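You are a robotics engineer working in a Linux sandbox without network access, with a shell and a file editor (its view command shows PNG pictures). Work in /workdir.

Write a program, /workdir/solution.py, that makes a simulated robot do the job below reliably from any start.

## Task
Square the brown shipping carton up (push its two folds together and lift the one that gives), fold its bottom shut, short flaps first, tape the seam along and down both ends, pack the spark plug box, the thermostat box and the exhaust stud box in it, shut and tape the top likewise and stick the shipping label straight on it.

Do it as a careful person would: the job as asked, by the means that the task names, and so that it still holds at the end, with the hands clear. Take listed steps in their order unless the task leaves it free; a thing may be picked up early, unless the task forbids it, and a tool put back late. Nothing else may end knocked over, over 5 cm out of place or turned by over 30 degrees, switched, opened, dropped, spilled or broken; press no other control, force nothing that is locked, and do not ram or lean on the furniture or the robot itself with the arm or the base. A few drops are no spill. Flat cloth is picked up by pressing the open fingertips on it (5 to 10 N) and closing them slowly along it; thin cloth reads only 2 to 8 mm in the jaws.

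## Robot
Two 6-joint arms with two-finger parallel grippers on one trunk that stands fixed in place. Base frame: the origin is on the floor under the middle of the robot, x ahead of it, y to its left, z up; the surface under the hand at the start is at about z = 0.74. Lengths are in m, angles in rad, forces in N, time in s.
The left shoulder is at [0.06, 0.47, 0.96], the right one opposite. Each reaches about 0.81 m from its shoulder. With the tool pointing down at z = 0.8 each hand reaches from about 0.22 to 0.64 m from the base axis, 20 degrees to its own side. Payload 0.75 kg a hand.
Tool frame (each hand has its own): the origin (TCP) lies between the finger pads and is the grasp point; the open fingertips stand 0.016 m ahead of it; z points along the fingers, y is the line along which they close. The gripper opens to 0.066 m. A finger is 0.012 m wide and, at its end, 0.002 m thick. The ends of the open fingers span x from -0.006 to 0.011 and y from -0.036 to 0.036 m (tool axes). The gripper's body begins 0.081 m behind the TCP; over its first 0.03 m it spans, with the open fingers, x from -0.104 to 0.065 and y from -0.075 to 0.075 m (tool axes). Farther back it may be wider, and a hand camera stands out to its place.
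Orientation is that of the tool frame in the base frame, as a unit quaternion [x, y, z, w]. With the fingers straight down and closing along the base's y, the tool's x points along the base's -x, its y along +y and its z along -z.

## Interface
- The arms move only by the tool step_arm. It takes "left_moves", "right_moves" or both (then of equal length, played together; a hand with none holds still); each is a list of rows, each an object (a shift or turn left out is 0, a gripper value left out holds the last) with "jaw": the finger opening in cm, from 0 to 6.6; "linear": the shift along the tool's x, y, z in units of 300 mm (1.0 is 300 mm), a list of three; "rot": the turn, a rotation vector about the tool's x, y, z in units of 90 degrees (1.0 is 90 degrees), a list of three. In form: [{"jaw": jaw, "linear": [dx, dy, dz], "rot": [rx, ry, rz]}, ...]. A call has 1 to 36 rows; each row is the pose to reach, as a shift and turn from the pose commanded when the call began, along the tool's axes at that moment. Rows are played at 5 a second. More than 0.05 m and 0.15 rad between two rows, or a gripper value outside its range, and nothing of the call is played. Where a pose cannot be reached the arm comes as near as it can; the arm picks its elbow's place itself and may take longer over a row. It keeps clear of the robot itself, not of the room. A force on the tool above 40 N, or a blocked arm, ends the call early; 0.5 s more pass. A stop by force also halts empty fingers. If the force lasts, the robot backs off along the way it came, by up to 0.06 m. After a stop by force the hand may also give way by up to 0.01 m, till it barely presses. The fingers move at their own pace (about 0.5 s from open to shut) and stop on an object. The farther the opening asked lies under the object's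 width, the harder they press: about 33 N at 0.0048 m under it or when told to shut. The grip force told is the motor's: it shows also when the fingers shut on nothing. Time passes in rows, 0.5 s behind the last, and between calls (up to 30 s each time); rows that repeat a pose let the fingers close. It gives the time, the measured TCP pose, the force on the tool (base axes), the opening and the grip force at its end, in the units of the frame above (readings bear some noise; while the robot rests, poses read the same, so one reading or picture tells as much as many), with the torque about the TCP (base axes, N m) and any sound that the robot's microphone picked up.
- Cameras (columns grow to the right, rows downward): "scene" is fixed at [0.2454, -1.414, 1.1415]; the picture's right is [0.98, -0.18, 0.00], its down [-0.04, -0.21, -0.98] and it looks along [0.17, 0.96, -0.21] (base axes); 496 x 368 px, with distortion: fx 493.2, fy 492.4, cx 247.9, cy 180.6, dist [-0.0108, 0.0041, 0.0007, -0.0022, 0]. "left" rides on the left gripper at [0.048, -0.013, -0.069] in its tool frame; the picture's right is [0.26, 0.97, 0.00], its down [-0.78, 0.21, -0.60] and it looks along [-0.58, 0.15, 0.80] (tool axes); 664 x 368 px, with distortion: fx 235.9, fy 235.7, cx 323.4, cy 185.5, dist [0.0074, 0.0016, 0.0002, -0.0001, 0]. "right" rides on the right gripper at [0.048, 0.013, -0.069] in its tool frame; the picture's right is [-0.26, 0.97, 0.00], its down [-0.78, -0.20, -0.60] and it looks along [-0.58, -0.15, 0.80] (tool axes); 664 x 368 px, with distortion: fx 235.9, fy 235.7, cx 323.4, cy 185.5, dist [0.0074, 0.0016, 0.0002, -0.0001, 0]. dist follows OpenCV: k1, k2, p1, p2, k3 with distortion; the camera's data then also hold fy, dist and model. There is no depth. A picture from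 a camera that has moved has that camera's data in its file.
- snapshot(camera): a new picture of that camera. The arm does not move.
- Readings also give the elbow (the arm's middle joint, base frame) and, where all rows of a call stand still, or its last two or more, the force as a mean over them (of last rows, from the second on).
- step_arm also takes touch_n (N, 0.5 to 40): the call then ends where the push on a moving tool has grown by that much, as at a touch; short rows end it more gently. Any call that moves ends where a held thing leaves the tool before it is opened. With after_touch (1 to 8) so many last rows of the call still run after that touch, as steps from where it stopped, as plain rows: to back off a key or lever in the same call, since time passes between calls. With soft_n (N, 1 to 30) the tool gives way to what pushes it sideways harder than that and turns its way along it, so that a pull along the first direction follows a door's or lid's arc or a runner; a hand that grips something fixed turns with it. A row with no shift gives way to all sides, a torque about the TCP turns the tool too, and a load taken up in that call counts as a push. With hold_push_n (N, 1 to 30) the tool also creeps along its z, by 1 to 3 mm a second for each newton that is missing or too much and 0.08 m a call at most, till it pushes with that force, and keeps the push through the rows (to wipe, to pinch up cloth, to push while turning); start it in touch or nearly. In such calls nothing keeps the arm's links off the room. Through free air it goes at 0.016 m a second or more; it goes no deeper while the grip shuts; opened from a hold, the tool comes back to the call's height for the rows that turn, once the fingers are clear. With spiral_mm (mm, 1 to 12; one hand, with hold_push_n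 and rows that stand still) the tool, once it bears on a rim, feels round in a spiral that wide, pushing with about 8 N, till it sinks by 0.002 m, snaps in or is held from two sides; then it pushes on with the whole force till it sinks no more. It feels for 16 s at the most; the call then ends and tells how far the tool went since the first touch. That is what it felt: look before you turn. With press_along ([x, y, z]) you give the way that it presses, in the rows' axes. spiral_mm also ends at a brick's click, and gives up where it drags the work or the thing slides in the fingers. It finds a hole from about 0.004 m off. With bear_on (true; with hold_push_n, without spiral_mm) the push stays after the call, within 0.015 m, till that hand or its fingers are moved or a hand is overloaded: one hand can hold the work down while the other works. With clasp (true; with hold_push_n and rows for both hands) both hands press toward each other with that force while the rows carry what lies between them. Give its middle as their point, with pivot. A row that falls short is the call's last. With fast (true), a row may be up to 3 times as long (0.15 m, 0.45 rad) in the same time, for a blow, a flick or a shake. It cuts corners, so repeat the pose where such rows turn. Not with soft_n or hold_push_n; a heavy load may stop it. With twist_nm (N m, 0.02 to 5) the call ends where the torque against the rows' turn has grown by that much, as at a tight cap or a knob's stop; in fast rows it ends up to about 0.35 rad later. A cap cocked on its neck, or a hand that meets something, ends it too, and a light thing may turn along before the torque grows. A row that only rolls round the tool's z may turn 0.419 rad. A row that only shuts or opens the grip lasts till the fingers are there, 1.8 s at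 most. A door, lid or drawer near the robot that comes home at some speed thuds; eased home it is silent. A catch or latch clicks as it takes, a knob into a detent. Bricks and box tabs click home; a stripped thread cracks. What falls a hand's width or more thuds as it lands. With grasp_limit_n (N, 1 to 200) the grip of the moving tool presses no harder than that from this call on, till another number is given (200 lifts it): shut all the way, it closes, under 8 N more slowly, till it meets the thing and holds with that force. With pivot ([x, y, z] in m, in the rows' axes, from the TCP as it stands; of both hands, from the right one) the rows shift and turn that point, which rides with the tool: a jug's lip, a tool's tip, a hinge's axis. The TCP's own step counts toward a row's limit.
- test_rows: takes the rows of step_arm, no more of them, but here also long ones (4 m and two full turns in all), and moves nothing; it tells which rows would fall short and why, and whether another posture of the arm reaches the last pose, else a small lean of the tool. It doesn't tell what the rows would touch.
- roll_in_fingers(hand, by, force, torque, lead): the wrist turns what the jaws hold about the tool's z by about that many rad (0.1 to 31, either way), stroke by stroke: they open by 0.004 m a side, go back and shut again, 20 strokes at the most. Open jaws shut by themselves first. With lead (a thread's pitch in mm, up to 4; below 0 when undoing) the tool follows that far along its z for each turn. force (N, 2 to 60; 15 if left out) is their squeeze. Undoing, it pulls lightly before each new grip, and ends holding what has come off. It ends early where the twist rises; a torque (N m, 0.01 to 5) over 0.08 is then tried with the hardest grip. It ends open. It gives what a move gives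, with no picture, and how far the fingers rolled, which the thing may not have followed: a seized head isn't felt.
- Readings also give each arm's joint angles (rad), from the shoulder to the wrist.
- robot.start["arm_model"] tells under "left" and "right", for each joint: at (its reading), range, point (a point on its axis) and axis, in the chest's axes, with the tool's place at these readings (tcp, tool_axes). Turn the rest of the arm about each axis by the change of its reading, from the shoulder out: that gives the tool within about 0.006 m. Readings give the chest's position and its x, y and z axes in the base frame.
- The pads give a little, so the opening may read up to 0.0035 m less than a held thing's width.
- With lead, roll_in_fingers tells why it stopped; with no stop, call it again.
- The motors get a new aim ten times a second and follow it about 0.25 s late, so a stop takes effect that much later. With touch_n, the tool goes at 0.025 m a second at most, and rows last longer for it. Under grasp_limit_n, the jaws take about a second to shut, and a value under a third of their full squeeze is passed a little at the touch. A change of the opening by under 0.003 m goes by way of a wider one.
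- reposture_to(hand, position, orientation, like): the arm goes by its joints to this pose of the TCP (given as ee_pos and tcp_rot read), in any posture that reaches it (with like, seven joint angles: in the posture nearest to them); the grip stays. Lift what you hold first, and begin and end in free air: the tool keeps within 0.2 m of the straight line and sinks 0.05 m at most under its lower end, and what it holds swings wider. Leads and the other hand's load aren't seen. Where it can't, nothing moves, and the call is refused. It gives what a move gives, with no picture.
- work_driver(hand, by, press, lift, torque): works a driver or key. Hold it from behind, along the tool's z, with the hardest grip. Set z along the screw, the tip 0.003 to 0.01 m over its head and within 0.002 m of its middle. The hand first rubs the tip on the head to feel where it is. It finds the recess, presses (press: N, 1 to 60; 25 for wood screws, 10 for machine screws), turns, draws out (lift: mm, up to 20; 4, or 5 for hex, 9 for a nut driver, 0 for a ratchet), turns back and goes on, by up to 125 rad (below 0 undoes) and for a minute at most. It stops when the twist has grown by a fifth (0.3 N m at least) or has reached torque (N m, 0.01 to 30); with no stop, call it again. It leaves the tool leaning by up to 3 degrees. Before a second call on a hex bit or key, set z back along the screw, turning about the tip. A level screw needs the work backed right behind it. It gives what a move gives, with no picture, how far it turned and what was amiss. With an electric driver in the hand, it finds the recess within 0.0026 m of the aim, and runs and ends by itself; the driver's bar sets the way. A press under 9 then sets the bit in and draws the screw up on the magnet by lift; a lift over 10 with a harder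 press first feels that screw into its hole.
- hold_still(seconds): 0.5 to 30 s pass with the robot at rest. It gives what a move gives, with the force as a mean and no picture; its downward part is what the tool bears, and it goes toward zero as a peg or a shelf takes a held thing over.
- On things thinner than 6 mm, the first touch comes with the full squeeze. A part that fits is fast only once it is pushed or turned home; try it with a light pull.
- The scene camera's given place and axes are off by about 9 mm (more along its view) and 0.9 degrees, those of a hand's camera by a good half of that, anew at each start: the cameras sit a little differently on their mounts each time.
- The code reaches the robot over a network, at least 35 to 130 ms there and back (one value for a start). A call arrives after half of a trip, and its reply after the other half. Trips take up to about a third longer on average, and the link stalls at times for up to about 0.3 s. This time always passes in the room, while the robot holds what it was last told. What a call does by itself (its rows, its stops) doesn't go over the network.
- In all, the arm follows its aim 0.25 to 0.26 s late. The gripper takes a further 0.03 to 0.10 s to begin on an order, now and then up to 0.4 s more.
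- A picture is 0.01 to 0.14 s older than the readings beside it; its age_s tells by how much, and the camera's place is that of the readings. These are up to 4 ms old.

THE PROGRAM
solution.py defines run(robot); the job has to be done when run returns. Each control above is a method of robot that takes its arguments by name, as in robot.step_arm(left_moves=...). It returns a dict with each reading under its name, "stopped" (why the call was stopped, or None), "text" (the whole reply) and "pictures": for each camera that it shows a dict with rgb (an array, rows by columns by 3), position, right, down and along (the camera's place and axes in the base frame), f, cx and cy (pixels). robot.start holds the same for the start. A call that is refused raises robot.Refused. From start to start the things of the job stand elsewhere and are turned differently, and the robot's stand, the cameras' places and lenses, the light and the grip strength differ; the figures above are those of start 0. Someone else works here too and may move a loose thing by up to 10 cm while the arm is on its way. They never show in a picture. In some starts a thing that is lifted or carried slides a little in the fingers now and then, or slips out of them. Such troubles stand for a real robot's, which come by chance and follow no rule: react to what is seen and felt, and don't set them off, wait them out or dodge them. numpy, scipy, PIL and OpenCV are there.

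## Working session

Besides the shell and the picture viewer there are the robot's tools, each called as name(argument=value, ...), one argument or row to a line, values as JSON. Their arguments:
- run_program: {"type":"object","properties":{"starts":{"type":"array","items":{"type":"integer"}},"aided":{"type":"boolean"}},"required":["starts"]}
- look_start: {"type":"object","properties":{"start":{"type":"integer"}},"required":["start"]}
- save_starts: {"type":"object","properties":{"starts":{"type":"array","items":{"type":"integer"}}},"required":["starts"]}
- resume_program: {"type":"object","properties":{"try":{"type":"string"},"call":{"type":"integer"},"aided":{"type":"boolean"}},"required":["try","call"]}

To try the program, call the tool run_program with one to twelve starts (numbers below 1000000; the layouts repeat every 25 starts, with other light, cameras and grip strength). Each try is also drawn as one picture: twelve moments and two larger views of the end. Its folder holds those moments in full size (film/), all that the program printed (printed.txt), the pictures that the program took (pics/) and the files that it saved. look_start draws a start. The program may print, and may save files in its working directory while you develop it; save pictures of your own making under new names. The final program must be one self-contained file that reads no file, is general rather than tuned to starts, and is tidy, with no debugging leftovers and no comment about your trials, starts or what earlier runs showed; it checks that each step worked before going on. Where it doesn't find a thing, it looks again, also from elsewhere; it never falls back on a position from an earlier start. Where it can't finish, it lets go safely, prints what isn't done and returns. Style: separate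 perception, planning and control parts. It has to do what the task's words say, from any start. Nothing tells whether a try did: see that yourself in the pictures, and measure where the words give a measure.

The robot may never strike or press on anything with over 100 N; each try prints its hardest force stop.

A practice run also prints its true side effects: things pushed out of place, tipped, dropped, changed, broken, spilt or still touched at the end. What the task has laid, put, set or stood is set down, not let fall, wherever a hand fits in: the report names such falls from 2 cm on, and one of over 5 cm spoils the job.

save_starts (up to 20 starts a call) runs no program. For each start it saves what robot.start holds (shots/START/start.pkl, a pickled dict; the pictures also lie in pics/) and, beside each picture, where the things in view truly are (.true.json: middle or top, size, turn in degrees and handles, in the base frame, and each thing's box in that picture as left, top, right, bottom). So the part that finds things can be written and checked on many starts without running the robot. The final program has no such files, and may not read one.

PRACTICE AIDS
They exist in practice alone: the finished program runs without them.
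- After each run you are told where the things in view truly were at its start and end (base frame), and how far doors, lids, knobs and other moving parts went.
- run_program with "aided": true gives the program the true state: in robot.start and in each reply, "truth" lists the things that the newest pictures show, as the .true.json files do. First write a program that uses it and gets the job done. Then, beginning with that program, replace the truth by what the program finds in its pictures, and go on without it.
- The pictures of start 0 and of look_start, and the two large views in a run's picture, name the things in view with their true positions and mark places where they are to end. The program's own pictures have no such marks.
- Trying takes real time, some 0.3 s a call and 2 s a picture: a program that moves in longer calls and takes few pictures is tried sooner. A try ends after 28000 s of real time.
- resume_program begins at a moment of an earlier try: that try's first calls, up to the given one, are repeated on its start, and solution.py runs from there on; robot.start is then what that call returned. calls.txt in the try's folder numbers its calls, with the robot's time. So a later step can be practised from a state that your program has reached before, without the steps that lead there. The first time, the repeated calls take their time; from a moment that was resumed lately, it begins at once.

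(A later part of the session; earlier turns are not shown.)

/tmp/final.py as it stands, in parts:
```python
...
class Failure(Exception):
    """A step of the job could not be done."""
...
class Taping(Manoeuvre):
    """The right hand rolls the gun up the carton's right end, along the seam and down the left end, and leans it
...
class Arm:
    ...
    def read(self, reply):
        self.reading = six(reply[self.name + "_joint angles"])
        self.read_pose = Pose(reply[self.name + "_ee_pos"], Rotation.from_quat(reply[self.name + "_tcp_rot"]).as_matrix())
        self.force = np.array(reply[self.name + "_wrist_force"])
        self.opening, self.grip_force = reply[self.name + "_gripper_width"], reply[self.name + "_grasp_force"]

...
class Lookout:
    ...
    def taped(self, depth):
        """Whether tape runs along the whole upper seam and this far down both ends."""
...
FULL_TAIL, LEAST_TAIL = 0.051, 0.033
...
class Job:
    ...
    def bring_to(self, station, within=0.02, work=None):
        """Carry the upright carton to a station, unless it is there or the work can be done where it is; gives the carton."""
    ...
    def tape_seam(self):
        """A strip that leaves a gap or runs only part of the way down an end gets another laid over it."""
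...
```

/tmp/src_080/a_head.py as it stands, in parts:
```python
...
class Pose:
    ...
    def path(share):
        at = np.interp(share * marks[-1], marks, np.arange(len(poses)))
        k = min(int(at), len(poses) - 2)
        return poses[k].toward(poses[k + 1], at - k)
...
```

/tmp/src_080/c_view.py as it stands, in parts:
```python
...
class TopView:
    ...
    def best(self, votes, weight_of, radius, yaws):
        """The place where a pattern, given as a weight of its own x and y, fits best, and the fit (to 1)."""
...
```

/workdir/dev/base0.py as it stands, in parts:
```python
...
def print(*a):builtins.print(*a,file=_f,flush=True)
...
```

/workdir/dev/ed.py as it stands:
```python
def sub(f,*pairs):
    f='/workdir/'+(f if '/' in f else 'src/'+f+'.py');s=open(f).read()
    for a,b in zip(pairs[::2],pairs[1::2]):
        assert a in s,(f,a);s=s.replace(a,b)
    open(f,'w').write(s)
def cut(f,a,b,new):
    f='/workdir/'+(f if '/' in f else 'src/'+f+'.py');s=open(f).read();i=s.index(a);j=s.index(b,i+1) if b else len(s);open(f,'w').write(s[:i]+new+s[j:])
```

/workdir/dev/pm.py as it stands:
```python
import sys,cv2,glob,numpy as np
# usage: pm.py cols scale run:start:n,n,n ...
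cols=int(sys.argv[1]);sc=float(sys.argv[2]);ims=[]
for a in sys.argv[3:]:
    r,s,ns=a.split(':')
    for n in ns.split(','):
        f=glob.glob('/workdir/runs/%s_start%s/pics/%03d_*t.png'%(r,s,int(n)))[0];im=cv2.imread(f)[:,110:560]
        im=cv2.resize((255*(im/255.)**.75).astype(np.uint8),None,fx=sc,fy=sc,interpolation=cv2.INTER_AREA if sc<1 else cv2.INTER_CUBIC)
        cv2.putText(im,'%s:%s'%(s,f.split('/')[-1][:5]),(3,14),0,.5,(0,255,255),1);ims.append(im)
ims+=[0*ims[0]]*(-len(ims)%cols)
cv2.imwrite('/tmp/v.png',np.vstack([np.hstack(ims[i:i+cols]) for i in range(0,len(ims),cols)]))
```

View /tmp/v1.png

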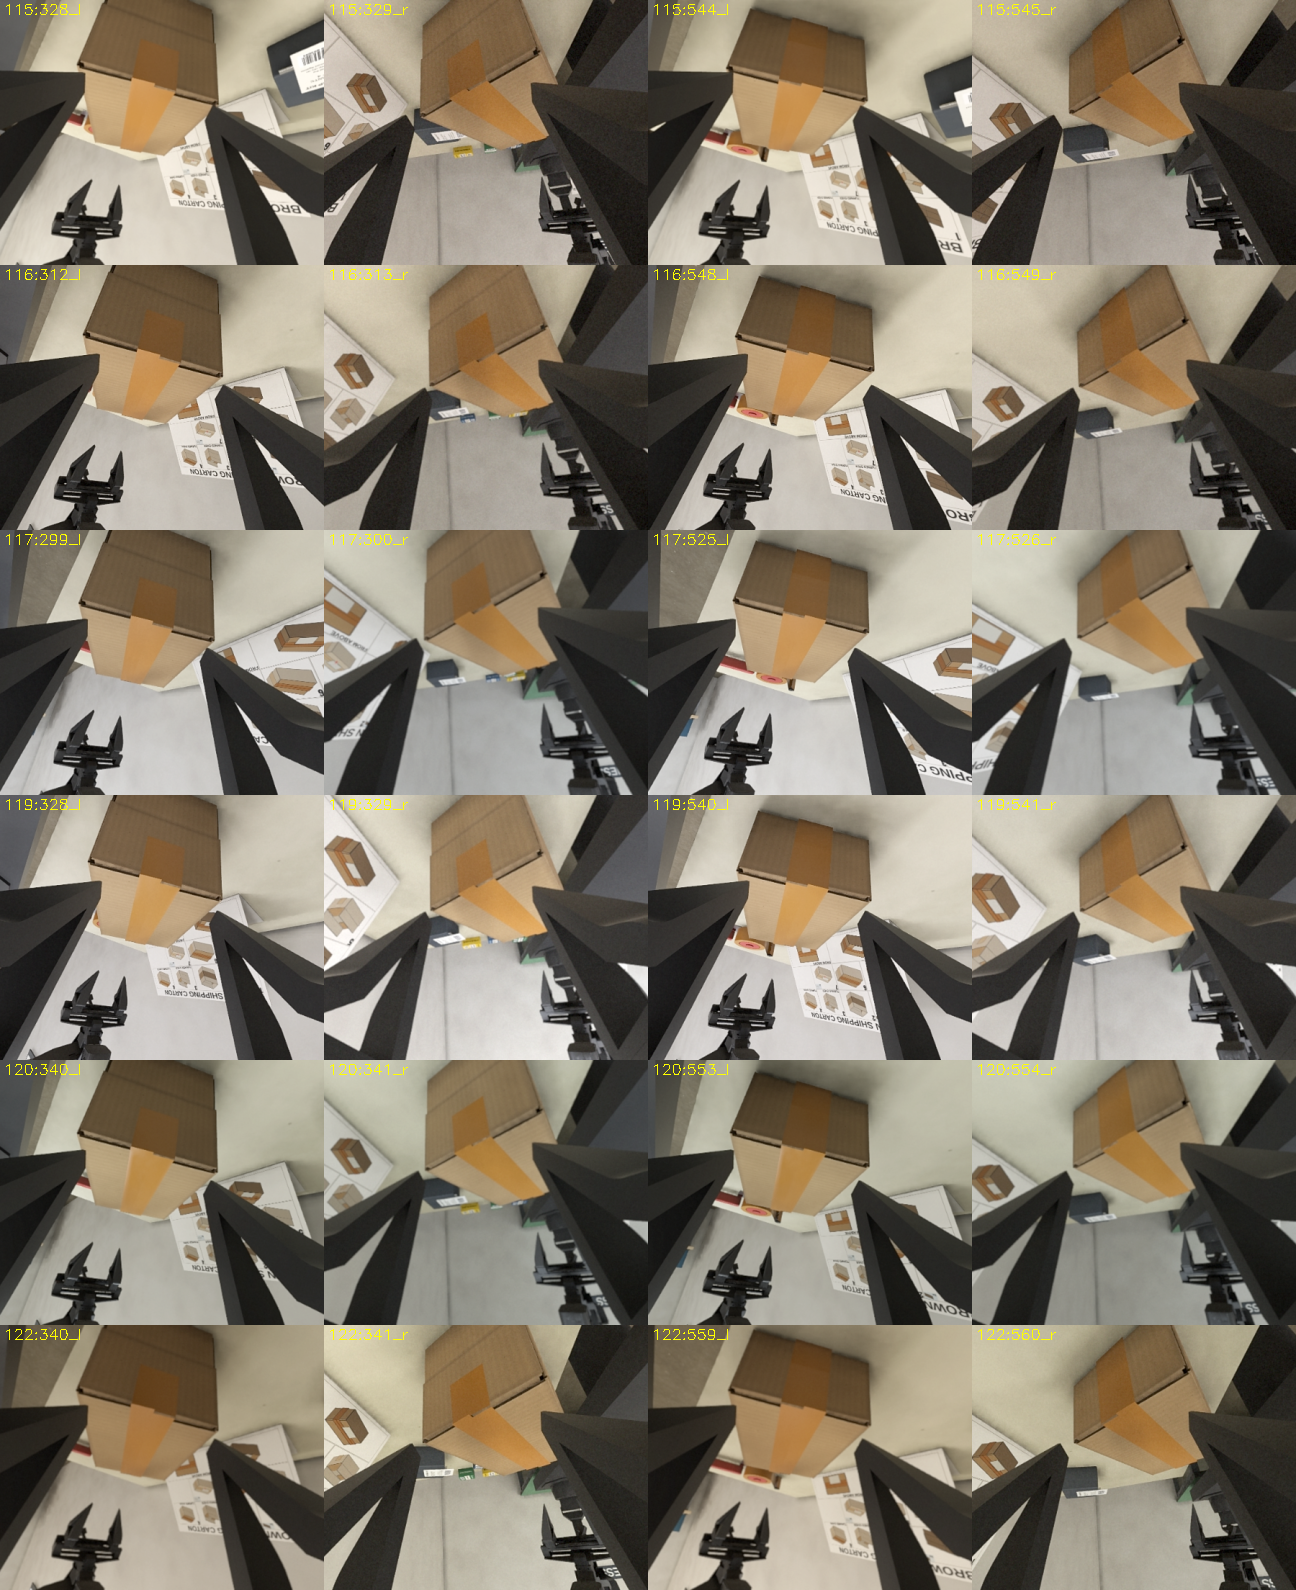

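View /tmp/v2.png

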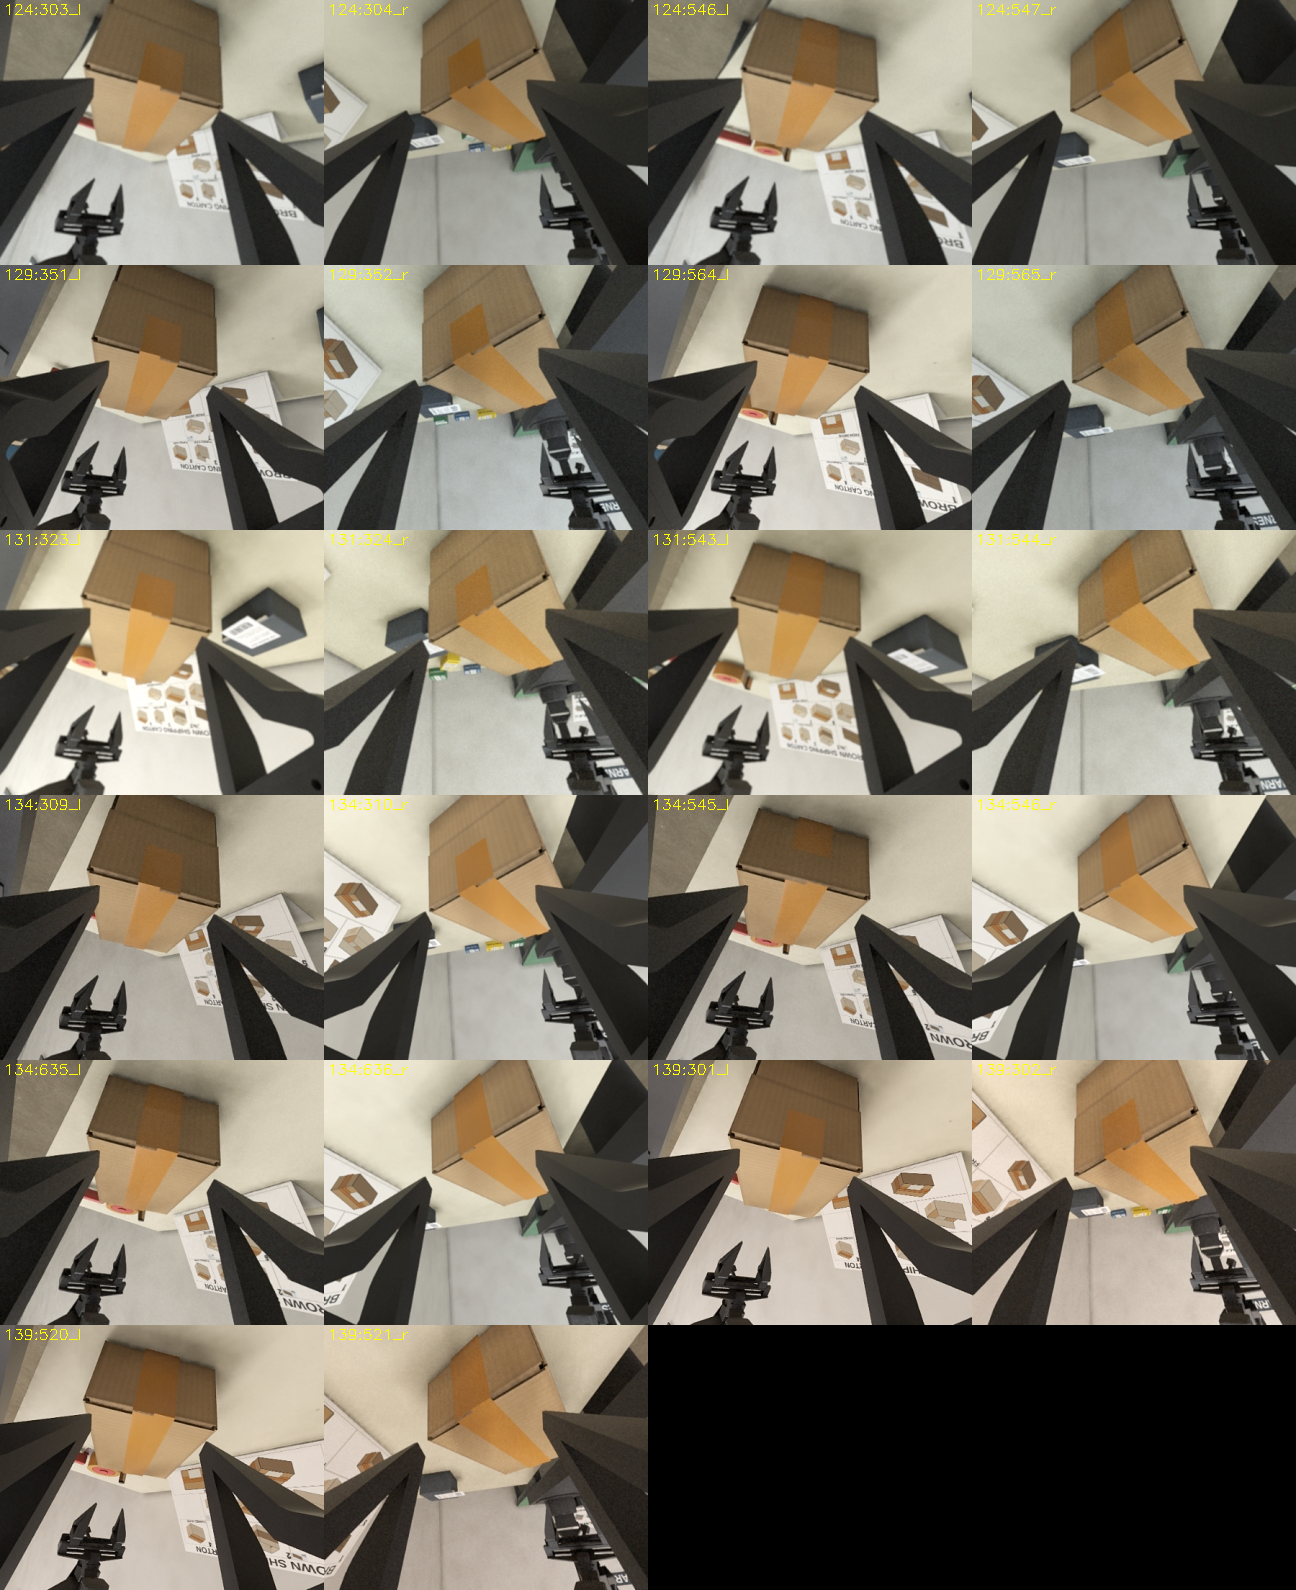

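```bash
cd /workdir && cat > dev/pk.py <<'E'
import sys,glob,json,os,numpy as np,cv2
run=sys.argv[1];A=[];B=[]
for l in open('/tmp/tp.txt'):
    _,s,ns=l.strip().split(':');ns=list(map(int,ns.split(',')));d='/workdir/runs/%s_start%s'%(run,s)
    fs=sorted(glob.glob(d+'/pics/*t.png'),key=lambda f:int(os.path.basename(f).split('_')[0]));num=lambda f:int(os.path.basename(f).split('_')[0])
    g=np.argmax(np.diff(ns));best=[]
    for f in fs:
        if ns[g]<num(f)<ns[g+1]:
            h=cv2.cvtColor(cv2.blur(cv2.imread(f),(5,5)),cv2.COLOR_BGR2HSV);H,S,V=[h[...,i].astype(int) for i in range(3)]
            ms=[(H>20)&(H<32)&(S>150)&(V>50),(H>50)&(H<85)&(S>90)&(V>25),(H>95)&(H<120)&(S>70)&(V>25)]
            if min(m.sum() for m in ms)>60:
                c=np.array([np.median(np.argwhere(m),0) for m in ms])
                if np.abs(c-c.mean(0)).max()<75 and abs(c.mean(0)[1]-330)<110:best.append(num(f))
    A.append('%s:%s:%d'%(run,s,best[-1]) if best else '');B.append('%s:%s:%d'%(run,s,num(fs[-1])))
print(' '.join(A+B))
E
python3 dev/pk.py 080 | tee /tmp/pk.txt; python3 dev/pm.py 4 0.72 $(cat /tmp/pk.txt)
```

```text
080:115:425  080:117:403 080:119:418 080:120:431 080:122:372   080:129:440 080:131:413   080:115:578 080:116:584 080:117:557 080:119:576 080:120:587 080:122:590 080:124:584 080:126:851 080:129:594 080:131:597 080:134:673 080:139:556
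```

View /tmp/v.png

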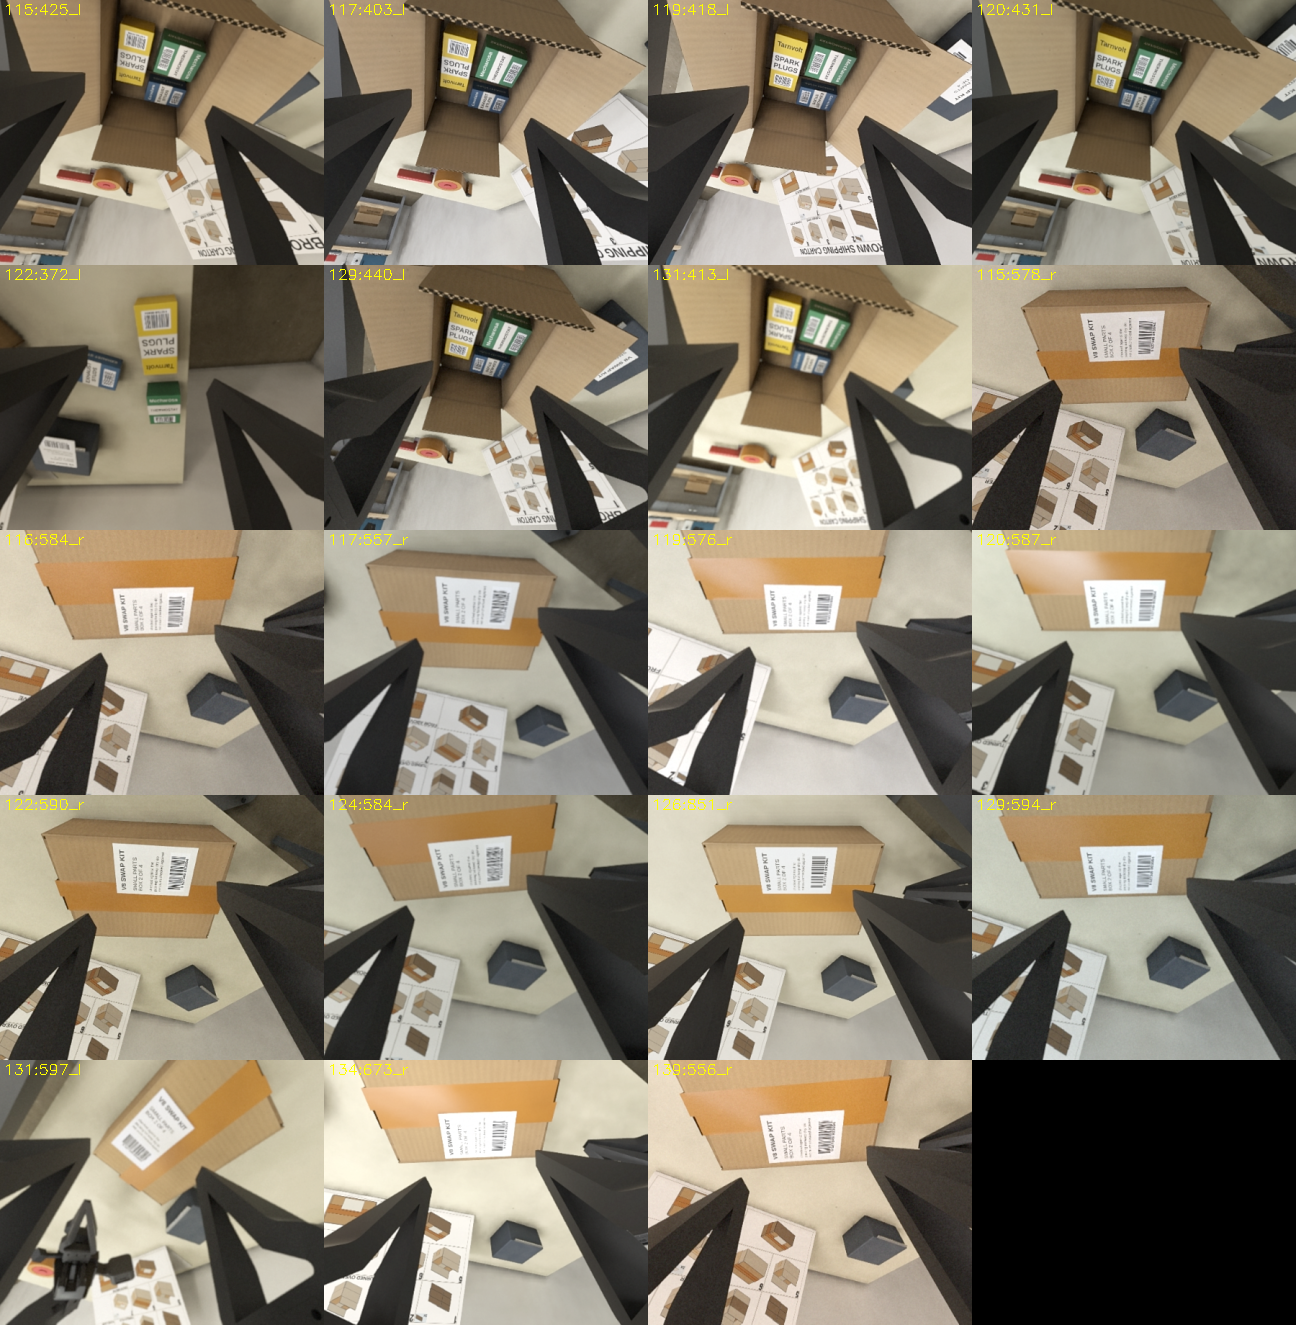

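```bash
cd /workdir && cat > dev/pk.py <<'E'
import sys,glob,os,re
run=sys.argv[1]
for s in sys.argv[3:]:
    num=lambda f:int(os.path.basename(f).split('_')[0])
    fs=sorted(glob.glob('/workdir/runs/%s_start%s/pics/*t.png'%(run,s)),key=num);c=''.join(os.path.basename(f).split('_')[1][0] for f in fs)
    ns=[list(map(int,l.strip().split(':')[2].split(','))) for l in open('/tmp/tp.txt') if ':%s:'%s in l][0]
    m=max((m for m in re.finditer('l{6,}',c) if num(fs[m.start()])>ns[0]),key=lambda m:len(m.group()))
    print('%s:%s:%s'%(run,s,','.join(str(num(fs[m.end()-int(k)])) for k in sys.argv[2].split(','))))
E
python3 dev/pm.py 6 0.55 $(python3 dev/pk.py 080 4,3,2 116 122 124 126 134 139); grep -n "def pack" -A52 src/p_job.py | cut -d- -f2-; grep -n "class Taping" -A85 src/k_moves.py | cut -d- -f2-; cat dev/fw.py; python3 dev/fw.py 075 | cut -c1-220
```

```text
330:    def pack(self, name):
        world, lookout = self.world, self.lookout
        if not (lookout.in_doubt and lookout.packed(name)):
            self.put_in(name, self.bring_to(self.folding_station, 0.035))
            if not lookout.packed(name):
                raise Failure(f"the {name} is not in the carton")
        probe(name, None, "packed")
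        del world.goods[name]

    def put_in(self, name, carton):
        box = self.lookout.goods(name)
        plan = plan_packing(self.arms[:1], box, name, carton, self.world.obstacles(box))
        if not plan:
            self.clear_table(self.manoeuvres)
            raise Failure(f"the {name} could not be packed from where it was")
        grasp, pose = plan
        self.take(name, grasp)
        hover = carton.pose.R @ vec(0, -0.25 * PACKING[name][1], 0.16)
        self.pilot.go({grasp.arm: [pose + hover, pose]})
        self.lookout.confirm_carton(grasp.arm)
        self.set_down(grasp.arm, pose, hover, box.size[0] + 0.008)

    # ---- taping

    def tape_seam(self):
        """A strip that leaves a gap or runs only part of the way down an end gets another laid over it."""
        if not (self.lookout.in_doubt and self.lookout.taped(FULL_TAIL)):
            self.lay_strip()
            if not self.lookout.taped(FULL_TAIL):
                self.lay_strip(higher=5)
                if not self.lookout.taped(LEAST_TAIL):
                    raise Failure("the tape does not cover the seam and both ends")

    def lay_strip(self, higher=0):
        """Lay one strip; the roller may meet the far wall some mm higher than usual."""
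        plan = Taping(self.arms, self.bring_to(self.taping_station, 0.015))
        gun = self.lookout.gun()
        self.take_gun(gun, plan.postures[self.right][1])
        if gun_offset(gun, self.gun_home) > 0.04:  # somebody has given it a new place
            self.gun_home = gun
        self.pilot.go({self.right: plan.ways[self.right]}, BRISK, within=0.002)
        plan = Taping(self.arms, self.world.carton, self.lookout.gun_in_hand(plan))
        self.hold_flaps(plan)
        self.anchor_tape(plan)
        self.lay_tape(plan)
        self.cut_tape(plan, self.lay_tail(plan, higher))
        self.return_gun()

    def take_gun(self, gun, bend=None):
        pilot, arm, way = self.pilot, self.right, Taping.taking(gun)
        self.gun_is_out = True
        pilot.go({arm: way}, jaws={arm: 0.044}, bend=bend)
        if not gun_lies_at(pilot.look(arm), gun):
256:class Taping(Manoeuvre):
    """The right hand rolls the gun up the carton's right end, along the seam and down the left end, and leans it
    back onto its blade. The left hand holds the flaps down ahead of the roller, then steadies the carton's edge.
    The roller's stations give its place along the carton and above its top, in mm, and the gun's lean in degrees.
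    On a wall the handle pries the fingers apart, so there the hand also twists ahead of the gun by some degrees."""
    GRIP = tips_at(vec(-0.173, 0.035, -0.0205), pointing(0, 57 * DEG))
    READY, START = (150, 15, 22), (135, -58, 16)
    OFF_THE_WALL, PRESSED, UP, PAST_THE_EDGE = (150, -45, 20), (112, -57, 13), (109, -3, 15), (114, 14, 17)
    ONTO_THE_TOP, ON_THE_TOP = [(102, 21, 18), (90, 16, 18), (86, -2, 17)], 8
    TO_THE_MIDDLE, TO_THE_EDGE = [(50, -4, 16), (10, -4, 15)], [(-45, -4, 13), (-104, -4, 13), (-112, 14, 20)]
    ROUND_THE_EDGE = [(-125, 15, 46), (-133, 5, 57)]
    OFF_THE_FAR_WALL, ON_THE_FAR_WALL, TAIL = (-134, -11, 62), (-117, -29, 69), (-111, -56, 69)
    ON_THE_EDGE, LOW_ON_THE_WALL, SHIFT_BY_TWIST = -10, -40, vec(1.45, 2.35, 0)
    FIRMLY = -0.042
    CUT = [(-110, -48, 55), (-110, -54, 39)]
    CUT_HARDER = [(-108, -58, 31)]
    AWAY = [(-160, -50, 42), (-160, 40, 28)]

    def __init__(self, arms, carton, grip=GRIP):
        self.top, self.grip = carton.top, grip
        self.swing = self.pried = 0
        left, right = arms
        stations = [self.READY, self.START, *self.ONTO_THE_TOP[:2], self.TO_THE_MIDDLE[1], self.TO_THE_EDGE[1],
                    (-90, -6, 45), (-140, -10, 60), *self.AWAY]
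        self.ways = {left: [self.hold_flaps(0.075), self.hold_flaps(0)], right: [self.roller(*s) for s in stations]}
        self.jaws, self.cartons = {left: JAW_OPEN, right: 0.022}, [carton]
        self.steadying = Manoeuvre({left: [self.steady(0.02), self.steady(0)]}, {left: SHUT})

    @classmethod
    def taking(cls, gun):
        return [gun @ cls.GRIP @ Pose(-0.06 * EZ), gun @ cls.GRIP]

    def within_reach(self, arm, x, z, lean, twist):
        """The pose for a station, or the nearest that leaves the arm some play."""
        x += next((less for less in range(0, 60, 3) if not arm.chain.stretched_by(self.roller(x + less, z, lean))), 0)
        lean -= next((less for less in range(12) if not arm.chain.crowded_by(self.roller(x, z, lean - less))), 12)
        poses = [self.roller(x, z, lean, twist - less) for less in range(12)]
        return next((pose for pose in poses if arm.chain.solve(pose, arm.bend) is not None), poses[0])

    def roller(self, x, z, lean, twist=0):
        """The tool's pose for a station. It allows for how the arm gives under its push and under the gun's weight."""
        gun = Pose(vec(x, np.interp(x, (-130, 10, 90), (6, 3, 0)), z) / 1000, axes(-EY, x=-EZ) @ rot_z(lean * DEG))
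        return self.top @ gun @ self.hold(twist, np.interp(lean, (22, 50), (0, -9)))

    def hold(self, twist=0, swing=0):
        """The tool's pose in the gun's frame; a swing of the gun between the pads is given in mm at the roller."""
        swung = GUN_NECK @ Pose(R=rot_y((self.swing + swing) / 1000 / GUN_NECK.p[0])) @ GUN_NECK.inverse()
        return swung @ self.grip @ Pose(R=rot_z(-twist * DEG))

    def feel(self, widening, twist):
        """Reckon from the fingers' opening by how many degrees the gun has turned between them.
        The near wall and the tape's pull turn it backward, and only the far wall forward."""
        turn = max(0, 5700 * widening)
        self.pried = turn if self.pried > 0 or twist > 0 and turn > 1 - self.pried else -turn

    def hold_flaps(self, height):
        R = pointing(0, 42 * DEG)
        return self.top @ Pose(vec(-0.06, 0, height) - R @ LOWER_EDGE, R)

    def steady(self, height):
        return self.top @ tips_at(vec(-0.07, 0.062, height), pointing(-40 * DEG, 30 * DEG, np.pi))


class Righting(Manoeuvre):
    """A hand takes the fallen tape gun by the rear of its handle and lifts it until it hangs from the fingers. Laying
    then drags its nose over the table, so that it trips and comes to lie right way up. dips are the tool's when it
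    takes the gun, when it begins to drag it and when it has laid it down."""
    DRAG = (0.275, 0.165, 0.105, 0.045, 0, 0)
    SINK = (-0.018, 0, 0.008, 0.03, 0.065, 0.13)

    def __init__(self, arm, gun, goal, x, lean, roll, dips):
        point, hanging = vec(x, GUN_NECK.p[1], 0), 0.014 - x - GUN_HEIGHT
        take = Pose(gun(point), rot_z(gun.yaw) @ rot_x(lean) @ pointing(0, dips[0], roll))
        nearer = take.toward(rest_pose(arm.chain), 0.4).p
        hung = Pose((*nearer[:2], take.p[2] + hanging + 0.04), pointing(gun.yaw, (dips[0] + np.pi / 2) / 2, roll))
        roll += np.pi * (gun.R[2, 2] * goal.R[2, 2] < 0)
        lay = [Pose(goal(point + ahead * EX) + (hanging - sink) * EZ,
                    pointing(goal.yaw, np.interp(sink, (0.03, hanging), dips[1:]), roll))
               for ahead, sink in [*zip(self.DRAG, self.SINK), (0, hanging)]]
        self.ways, self.jaws = {arm: [take @ Pose(-0.06 * EZ), take, take + 0.06 * EZ, hung]}, {arm: 0.055}
        self.laying = Manoeuvre({arm: lay}, self.jaws)
        nose_down = rot_z(gun.yaw) @ rot_y(np.pi / 2) @ rot_z(-gun.yaw) @ gun.R
        self.load = GUN.at(hung.inverse() @ Pose(hung.p, nose_down) @ Pose(-point))


class Peeling(Manoeuvre):
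import re,sys,glob,os,pickle
for d in sorted(sum([glob.glob('/workdir/runs/%s*'%a) for a in sys.argv[1:]],[])):
    if not os.path.exists(d+'/gf.txt'):
        L=pickle.load(open(d+'/log.pkl','rb'));g=[e['state']['right_grasp_force'] for e in L if .021<e['state']['right_gripper_width']<.023]
        open(d+'/gf.txt','w').write('%.1f'%sorted(g)[len(g)//2] if g else '0')
    print('==',os.path.basename(d),open(d+'/gf.txt').read());o=[];a=[]
    for l in open(d+'/out.txt'):
        m=re.match(r'\[(\d+) \d+s\] roll ([-\d,]+) (OLD)? ?K ([-\d,]+) (OLD)? ?true ([-\d,]+) read ([-\d,]+) lean ([-\d,]+) F ([-\d,]+) w([\d.]+) ?(.*)',l)
        if m:
            st=m[2].split(',');h=m[11].replace('rip','r').replace('snap','S').replace(', ','')
            if st[1:3]==['-3','15']:a.append(h or '-')
            if st[2]=='62':o.append('[%s]off%s'%(m[1],m[6]))
            if st[2]=='69':o.append('%s L%s w%s K%s %s'%(m[6].split(',',1)[1],m[8].split(',')[0],m[10][1:],m[4].split(',')[0],h))
        elif 'out of reach' in l and o and o[-1]!='!': o.append('!')
        elif 'VARIANT' in l: a.append(l.split()[-1]+':')
        elif 'TAPE' in l:
            print('A',*a,'|',' | '.join(o),'=>',l.split('TAPE')[1].strip());o=[];a=[]
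== 075_start106 21.0
A rr B: | [249]off-135,11,-15 | 8,0 L72 w2.1 K1  | 0,-70 L68 w3.2 K1  | 0,-67 L65 w3.6 K1  | [254]off-145,10,-10 | 7,-58 L64 w4.3 K1 r | 12,-56 L62 w4.8 K1  => [0.063 0.066]
A rr A: | [326]off-140,7,-20 | -1,-46 L64 w2.5 K0  | 0,-25 L63 w2.5 K0  | -6,-42 L66 w2.6 K0  | -6,-16 L67 w2.6 K0  | -5,-59 L64 w4.4 K0 r => [0.063 0.066]
A rrr B: | [402]off-133,3,-14 | 4,0 L74 w2.1 K5  | -7,-66 L68 w3.2 K5  | -3,-62 L67 w3.4 K5  | [407]off-146,5,-12 | 0,-55 L65 w4.1 K5 r | 1,-56 L63 w4.4 K5  => [0.063 0.066]
== 075_start109 21.0
A rr A: | [268]off-135,8,-17 | -4,-39 L66 w2.4 K-2  | -2,-24 L64 w2.4 K-2  | -2,-42 L65 w3.0 K-2  | -4,-24 L66 w3.3 K-2 Sr | -6,-52 L66 w4.0 K-2 r | -6,-61 L65 w4.0 K-2  => [0.063 0.06 ]
A rr B: | [348]off-135,3,-12 | 4,1 L77 w1.9 K3 r | -4,-56 L71 w3.1 K3 r | -1,-60 L69 w3.6 K3  => [0.063 0.063]
A rr A: | [422]off-140,3,-22 | -2,-35 L66 w1.9 K-2  | 0,-31 L67 w1.9 K-2  | -6,-34 L67 w2.6 K-2  | -5,-30 L67 w3.0 K-2  | -8,-54 L65 w3.5 K-2 r | -10,-63 L65 w3.5 K-2  => [0.066 0.06 ]
== 075_start27 21.0
A rr A: | [225]off-149,6,-36 | -5,-49 L64 w2.0 K0  | -3,-45 L64 w2.0 K0  | -5,-44 L66 w2.2 K0  | -2,-42 L67 w3.0 K0 Sr | -1,-69 L64 w4.0 K0 r => [0.063 -0.006]
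A rr B: | [301]off-139,5,-20 | -7,-38 L65 w3.5 K-1 r | -5,-74 L64 w4.0 K-1 r => [0.06 0.063]
A rr A: | [372]off-136,3,-19 | -5,-42 L66 w2.5 K-1  | -7,-26 L63 w2.7 K-1  | -7,-44 L66 w3.2 K-1  | -6,-23 L65 w3.8 K0  | -7,-59 L64 w4.5 K0 r => [0.063 0.063]
== 075_start29 0
== 075_start37 23.1
A rr A: | [254]off-135,4,-13 | -2,-28 L68 w2.1 K2 r | 0,-30 L68 w2.1 K2  | 1,-28 L69 w2.8 K2  | -2,6 L73 w2.5 K3 r | -4,9 L83 w2.8 K3 r | 2,7 L88 w4.2 K3  => [0.063 0.042]
A rr B: | [336]off-136,3,-15 | -1,-29 L65 w3.7 K3 r | -3,-70 L64 w4.4 K3 r => [0.063 0.063]
A rr A: | [408]off-136,2,-15 | 3,-39 L65 w2.8 K0  | 5,-14 L63 w2.8 K0  | 0,-33 L65 w3.2 K0 r | -1,-34 L66 w3.9 K0  | -5,-57 L64 w4.6 K0 r => [0.06 0.063]
== 075_start45 28.0
A rr A: | [248]off-134,5,-22 | 0,-39 L67 w2.4 K-1 r | -1,-40 L67 w2.4 K-1  | -1,-40 L67 w2.8 K-1  | -4,-41 L67 w3.1 K-1  | 0,-64 L64 w3.8 K-1 r => [0.06 0.06]
A rr B: | [323]off-131,-3,-24 | -17,-55 L66 w3.4 K-1 r | -14,-51 L64 w3.4 K-1  | -13,-69 L64 w3.8 K-1 r => [0.063 0.063]
A rr A: | [400]off-130,-5,-28 | -12,-50 L65 w2.8 K-1 r | -12,-51 L65 w2.8 K-1  | -13,-51 L64 w3.1 K-1  | -14,-50 L64 w3.4 K-1  | -14,-57 L62 w3.8 K-1  => [0.06 0.063]
== 075_start46 21.0
A rr B: | [254]off-134,7,-14 | -3,-30 L67 w3.4 K2 r | -7,-67 L66 w4.0 K2 r => [0.063 0.063]
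A rr A: | [327]off-139,8,-14 | 1,-38 L66 w2.5 K-1  | 3,-15 L66 w2.5 K-1  | -5,-36 L67 w2.8 K-1  | -3,-20 L65 w3.4 K-1  | -3,-56 L64 w4.3 K-1 r => [0.063 0.063]
A rr B: | [403]off-135,6,-12 | 7,-1 L75 w1.9 K5 r | -5,-65 L69 w3.4 K5  | -4,-67 L67 w3.7 K5  => [0.063 0.063]
== 075_start49 24.0
A rr B: | [228]off-126,0,-14 | 2,-18 L76 w1.9 K11 r | 7,-35 L76 w1.9 K14 r | 9,-56 L76 w1.9 K15 r => [0.063 0.063]
A rr A: | [314]off-133,-7,-17 | -12,-35 L69 w2.1 K-3 r | -12,-37 L68 w2.2 K-3  | -9,-35 L69 w2.5 K-3  | -11,-36 L68 w3.2 K-2  | -15,-61 L66 w3.7 K-2  | [320]off-139,-6,-22 | -12,-39 L65 w4.0 K-2  | -9,-56 L64 w4.2 K-2 r 
A rr B: | [387]off-126,-2,-13 | 2,-20 L76 w2.0 K7  | 8,-41 L76 w2.0 K10 r | 7,-56 L76 w2.0 K11 r => [0.063 0.063]
== 075_start85 22.0
A rr B: | [242]off-132,0,-17 | -7,-36 L64 w3.9 K-1 r | -5,-76 L63 w4.6 K-1 r => [0.06 0.066]
A rr A: | [317]off-135,4,-20 | -2,-41 L65 w3.0 K-3  | 0,-15 L64 w3.0 K-3  | 0,-33 L65 w3.7 K-3  | -3,-10 L64 w4.2 K-3  | 1,-41 L62 w4.9 K-3 r | 0,-61 L63 w5.1 K-3 r => [0.063 0.063]
A rr B: | [393]off-129,2,-16 | -5,-41 L63 w4.1 K-2 r | 1,-75 L63 w5.1 K-2 r => [0.063 0.063]
```

View /tmp/v.png

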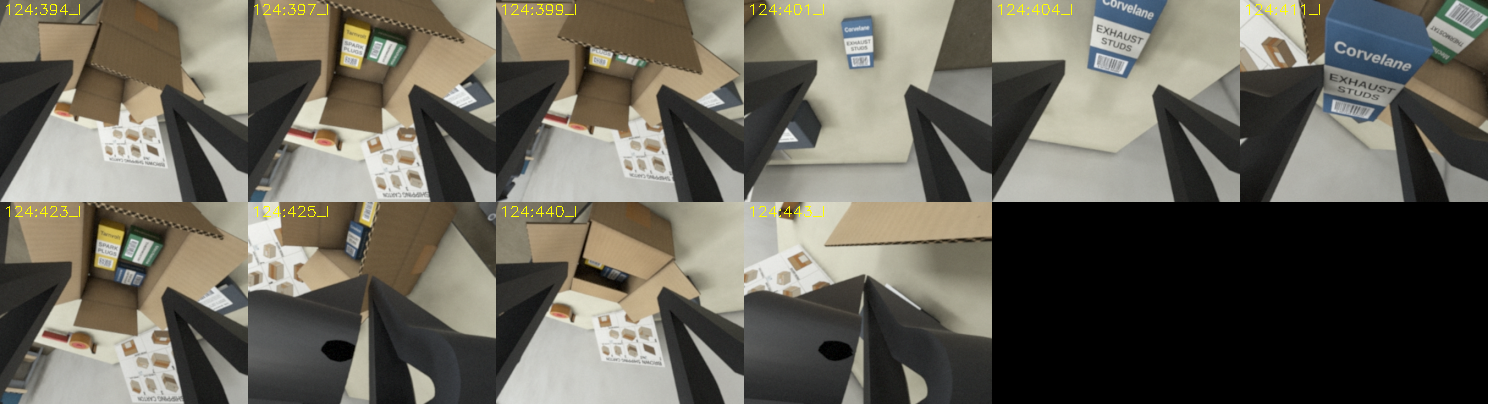

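```bash
cd /workdir; cmp solution.py /tmp/solution_080.py && echo same; N=$(ls runs/080_start124/pics/*_left.png | sed 's/.*\///; s/_left.png//' | awk '$1+0>390 && $1+0<445 {print $1+0}' | head -12 | paste -sd,); echo $N; python3 dev/pm.py 6 0.55 080:124:$N
```

```text
same
394,397,399,401,404,411,423,425,440,443
```

View /tmp/v.png

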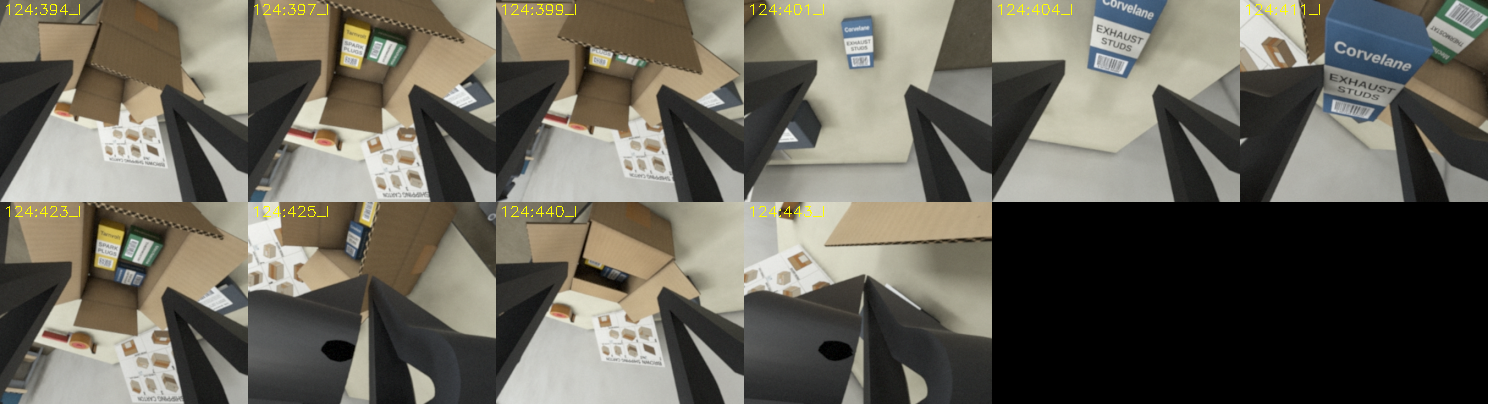

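```bash
cd /workdir && sed -n 1,72p src/p_job.py; cat src/q_run.py; sed -n 1,30p solution.py
```

```text
# =============================================================================
# The job
# =============================================================================

STAYS_OPEN = 50 * DEG
CREASING_TIME = 6.0
FULL_TAIL, LEAST_TAIL = 0.051, 0.033
# A picture that shows something quite unexpected can also make a fit break down.
TROUBLES = (Failure, ArithmeticError, LookupError, ValueError, cv2.error)


class Job:
    """The steps of the job. Each looks before it acts and checks its result, so that it can be tried again."""

    def __init__(self, robot):
        self.world = World()
        self.pilot = Pilot(robot, self.world)
        self.lookout = Lookout(self.pilot, self.world)
        self.left, self.right = self.arms = self.pilot.arms
        self.squaring_station = self.folding_station = self.taping_station = None
        self.grasp = self.gun_home = self.labelling = None
        self.manoeuvres = []
        self.squeeze = 0.022
        self.jammed = self.gun_is_out = False

    def steps(self):
        closing = [("fold the short flaps", self.fold_short_flaps), ("fold the long flaps", self.fold_long_flaps),
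                   ("tape the seam", self.tape_seam)]
        return [("look over the table", self.lay_out), ("square the carton up", self.square_up),
                ("stand the carton up", self.stand_up), *((f"{what} of the bottom", step) for what, step in closing),
                ("turn the carton over", self.turn_over), ("spread the top flaps", self.splay),
                *((f"pack the {name}", partial(self.pack, name)) for name in PACKING),
                *((f"{what} of the top", step) for what, step in closing), ("stick the label on", self.stick_label)]

    def insist(self, step, tries=7):
        for left in reversed(range(tries)):
            try:
                self.put_back()
                return step()
            except TROUBLES as trouble:
                note("TROUBLE", repr(trouble)[:90], where())
                print(f"Trouble: {trouble}.")
                self.withdraw()
                if not left:
                    raise

    def withdraw(self):
        """Draw the hands away from whatever they were doing."""
        self.pilot.halt()
        self.lookout.in_doubt = True
        for arm in self.arms:
            with suppress(Failure):
                self.pilot.retreat([arm], 0.04, 0.03)

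    def put_back(self):
        """Return a box or the tape gun that a failed try has left in a hand or out of its place."""
        if self.world.carried and self.grasp.arm.held_width:
            self.set_down(self.grasp.arm, self.grasp.pose)
        self.world.carried = None
        if self.gun_is_out:
            self.return_gun()

    def leave(self):
        """Set down what the hands still hold and take them clear."""
        for chore in (self.put_back, self.put_back, partial(self.pilot.begin, {})):
            try:
                chore()
            except TROUBLES:
                self.withdraw()



def run(robot):
    """Do the job's steps in order; if one cannot be done, say what is left and let go safely."""
    job = Job(robot)
    steps = job.steps()
    try:
        while steps:
            job.insist(steps[0][1])
            del steps[0]
    except TROUBLES as trouble:
        print(f"Stopped, because {trouble}. Not done: {'; '.join(what for what, _ in steps)}.")
    job.leave()
"""Erect, tape, pack, close and label a shipping carton with two arms.

Parts: geometry and kinematics, perception, planning, control, and the job's steps.
Lengths are in metres and angles in radians, in the robot's base frame.
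"""
import re
from contextlib import suppress
from functools import cached_property, lru_cache, partial
from itertools import islice, pairwise, product

import cv2
import numpy as np
from scipy.ndimage import binary_fill_holes, map_coordinates
from scipy.optimize import least_squares
from scipy.sparse.csgraph import dijkstra
from scipy.spatial.transform import Rotation


# =============================================================================
# Geometry
# =============================================================================

DEG = np.pi / 180
EX, EY, EZ = np.eye(3)
TABLE = 0.74

# The carton: inside length and width, board, the creases' distance from its middle, flaps.
LENGTH, WIDTH, BOARD = 0.22, 0.15, 0.0035
LONG_CREASE, SHORT_CREASE, FLAP, SLOT = 0.0507, 0.0468, 0.0763, 0.003
```

```bash
cd /workdir && diff -rq src /tmp/src_080; cat > /tmp/e.py <<'E'
exec(open('/workdir/dev/ed.py').read())
cut('p_job','    def tape_seam(self):','        plan = Taping(self.arms, self.bring_to(self.taping_station','''    def tape_seam(self):
        """A strip that leaves a gap or runs only part of the way down an end gets another laid over it."""
        if self.lookout.in_doubt and self.lookout.taped(FULL_TAIL):
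            return
        for tail in (FULL_TAIL, LEAST_TAIL):
            self.lay_strip(ROLLER_RISES[self.poor_strips % len(ROLLER_RISES)])
            if self.lookout.taped(tail):
                return
            self.poor_strips += 1
        raise Failure("the tape does not cover the seam and both ends")

    def lay_strip(self, higher):
        """Lay one strip, with the roller meeting the far wall so many mm higher than usual."""
''')
sub('p_job','FULL_TAIL, LEAST_TAIL = 0.051, 0.033\n','FULL_TAIL, LEAST_TAIL = 0.051, 0.033\n# After each poor strip of tape, the roller meets the far wall at the next of these heights, in mm.\nROLLER_RISES = (0, 5, 9, 5)\n',
 '        self.squeeze = 0.022\n','        self.squeeze, self.poor_strips = 0.022, 0\n')
E
python3 /tmp/e.py && python3 dev/final.py && python3 -m py_compile solution.py && diff /tmp/solution_080.py solution.py; grep -n -i "trial\|start [0-9]\|earlier\|debug\|todo\|truth\|pickle\|open(" solution.py | head; OMP_NUM_THREADS=1 timeout 100 python3 dev/dry1.py 0 7; cp solution.py /tmp/solution_081.py; rm -rf /tmp/src_081; cp -r src /tmp/src_081
```

```text
unused: []
undefined: []
3181 lines; longest 120 over 120: 0
2581a2582,2583
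> # After each poor strip of tape, the roller meets the far wall at the next of these heights, in mm.
> ROLLER_RISES = (0, 5, 9, 5)
2597c2599
<         self.squeeze = 0.022
---
>         self.squeeze, self.poor_strips = 0.022, 0
2914,2919c2916,2923
<         if not (self.lookout.in_doubt and self.lookout.taped(FULL_TAIL)):
<             self.lay_strip()
<             if not self.lookout.taped(FULL_TAIL):
<                 self.lay_strip(higher=5)
<                 if not self.lookout.taped(LEAST_TAIL):
<                     raise Failure("the tape does not cover the seam and both ends")
---
>         if self.lookout.in_doubt and self.lookout.taped(FULL_TAIL):
>             return
>         for tail in (FULL_TAIL, LEAST_TAIL):
>             self.lay_strip(ROLLER_RISES[self.poor_strips % len(ROLLER_RISES)])
>             if self.lookout.taped(tail):
>                 return
>             self.poor_strips += 1
>         raise Failure("the tape does not cover the seam and both ends")
2921,2922c2925,2926
<     def lay_strip(self, higher=0):
<         """Lay one strip; the roller may meet the far wall some mm higher than usual."""
---
>     def lay_strip(self, higher):
>         """Lay one strip, with the roller meeting the far wall so many mm higher than usual."""
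0: 921 calls 334 pics 92 hops 4 cpu 39 merit 0.5 390,-160,-90 360,20,-75 380,-185,-62 360,80,-90
7: 931 calls 338 pics 92 hops 6 cpu 35 merit 0.3 350,-180,-96 360,0,-75 360,-170,-59 360,-170,-59
```

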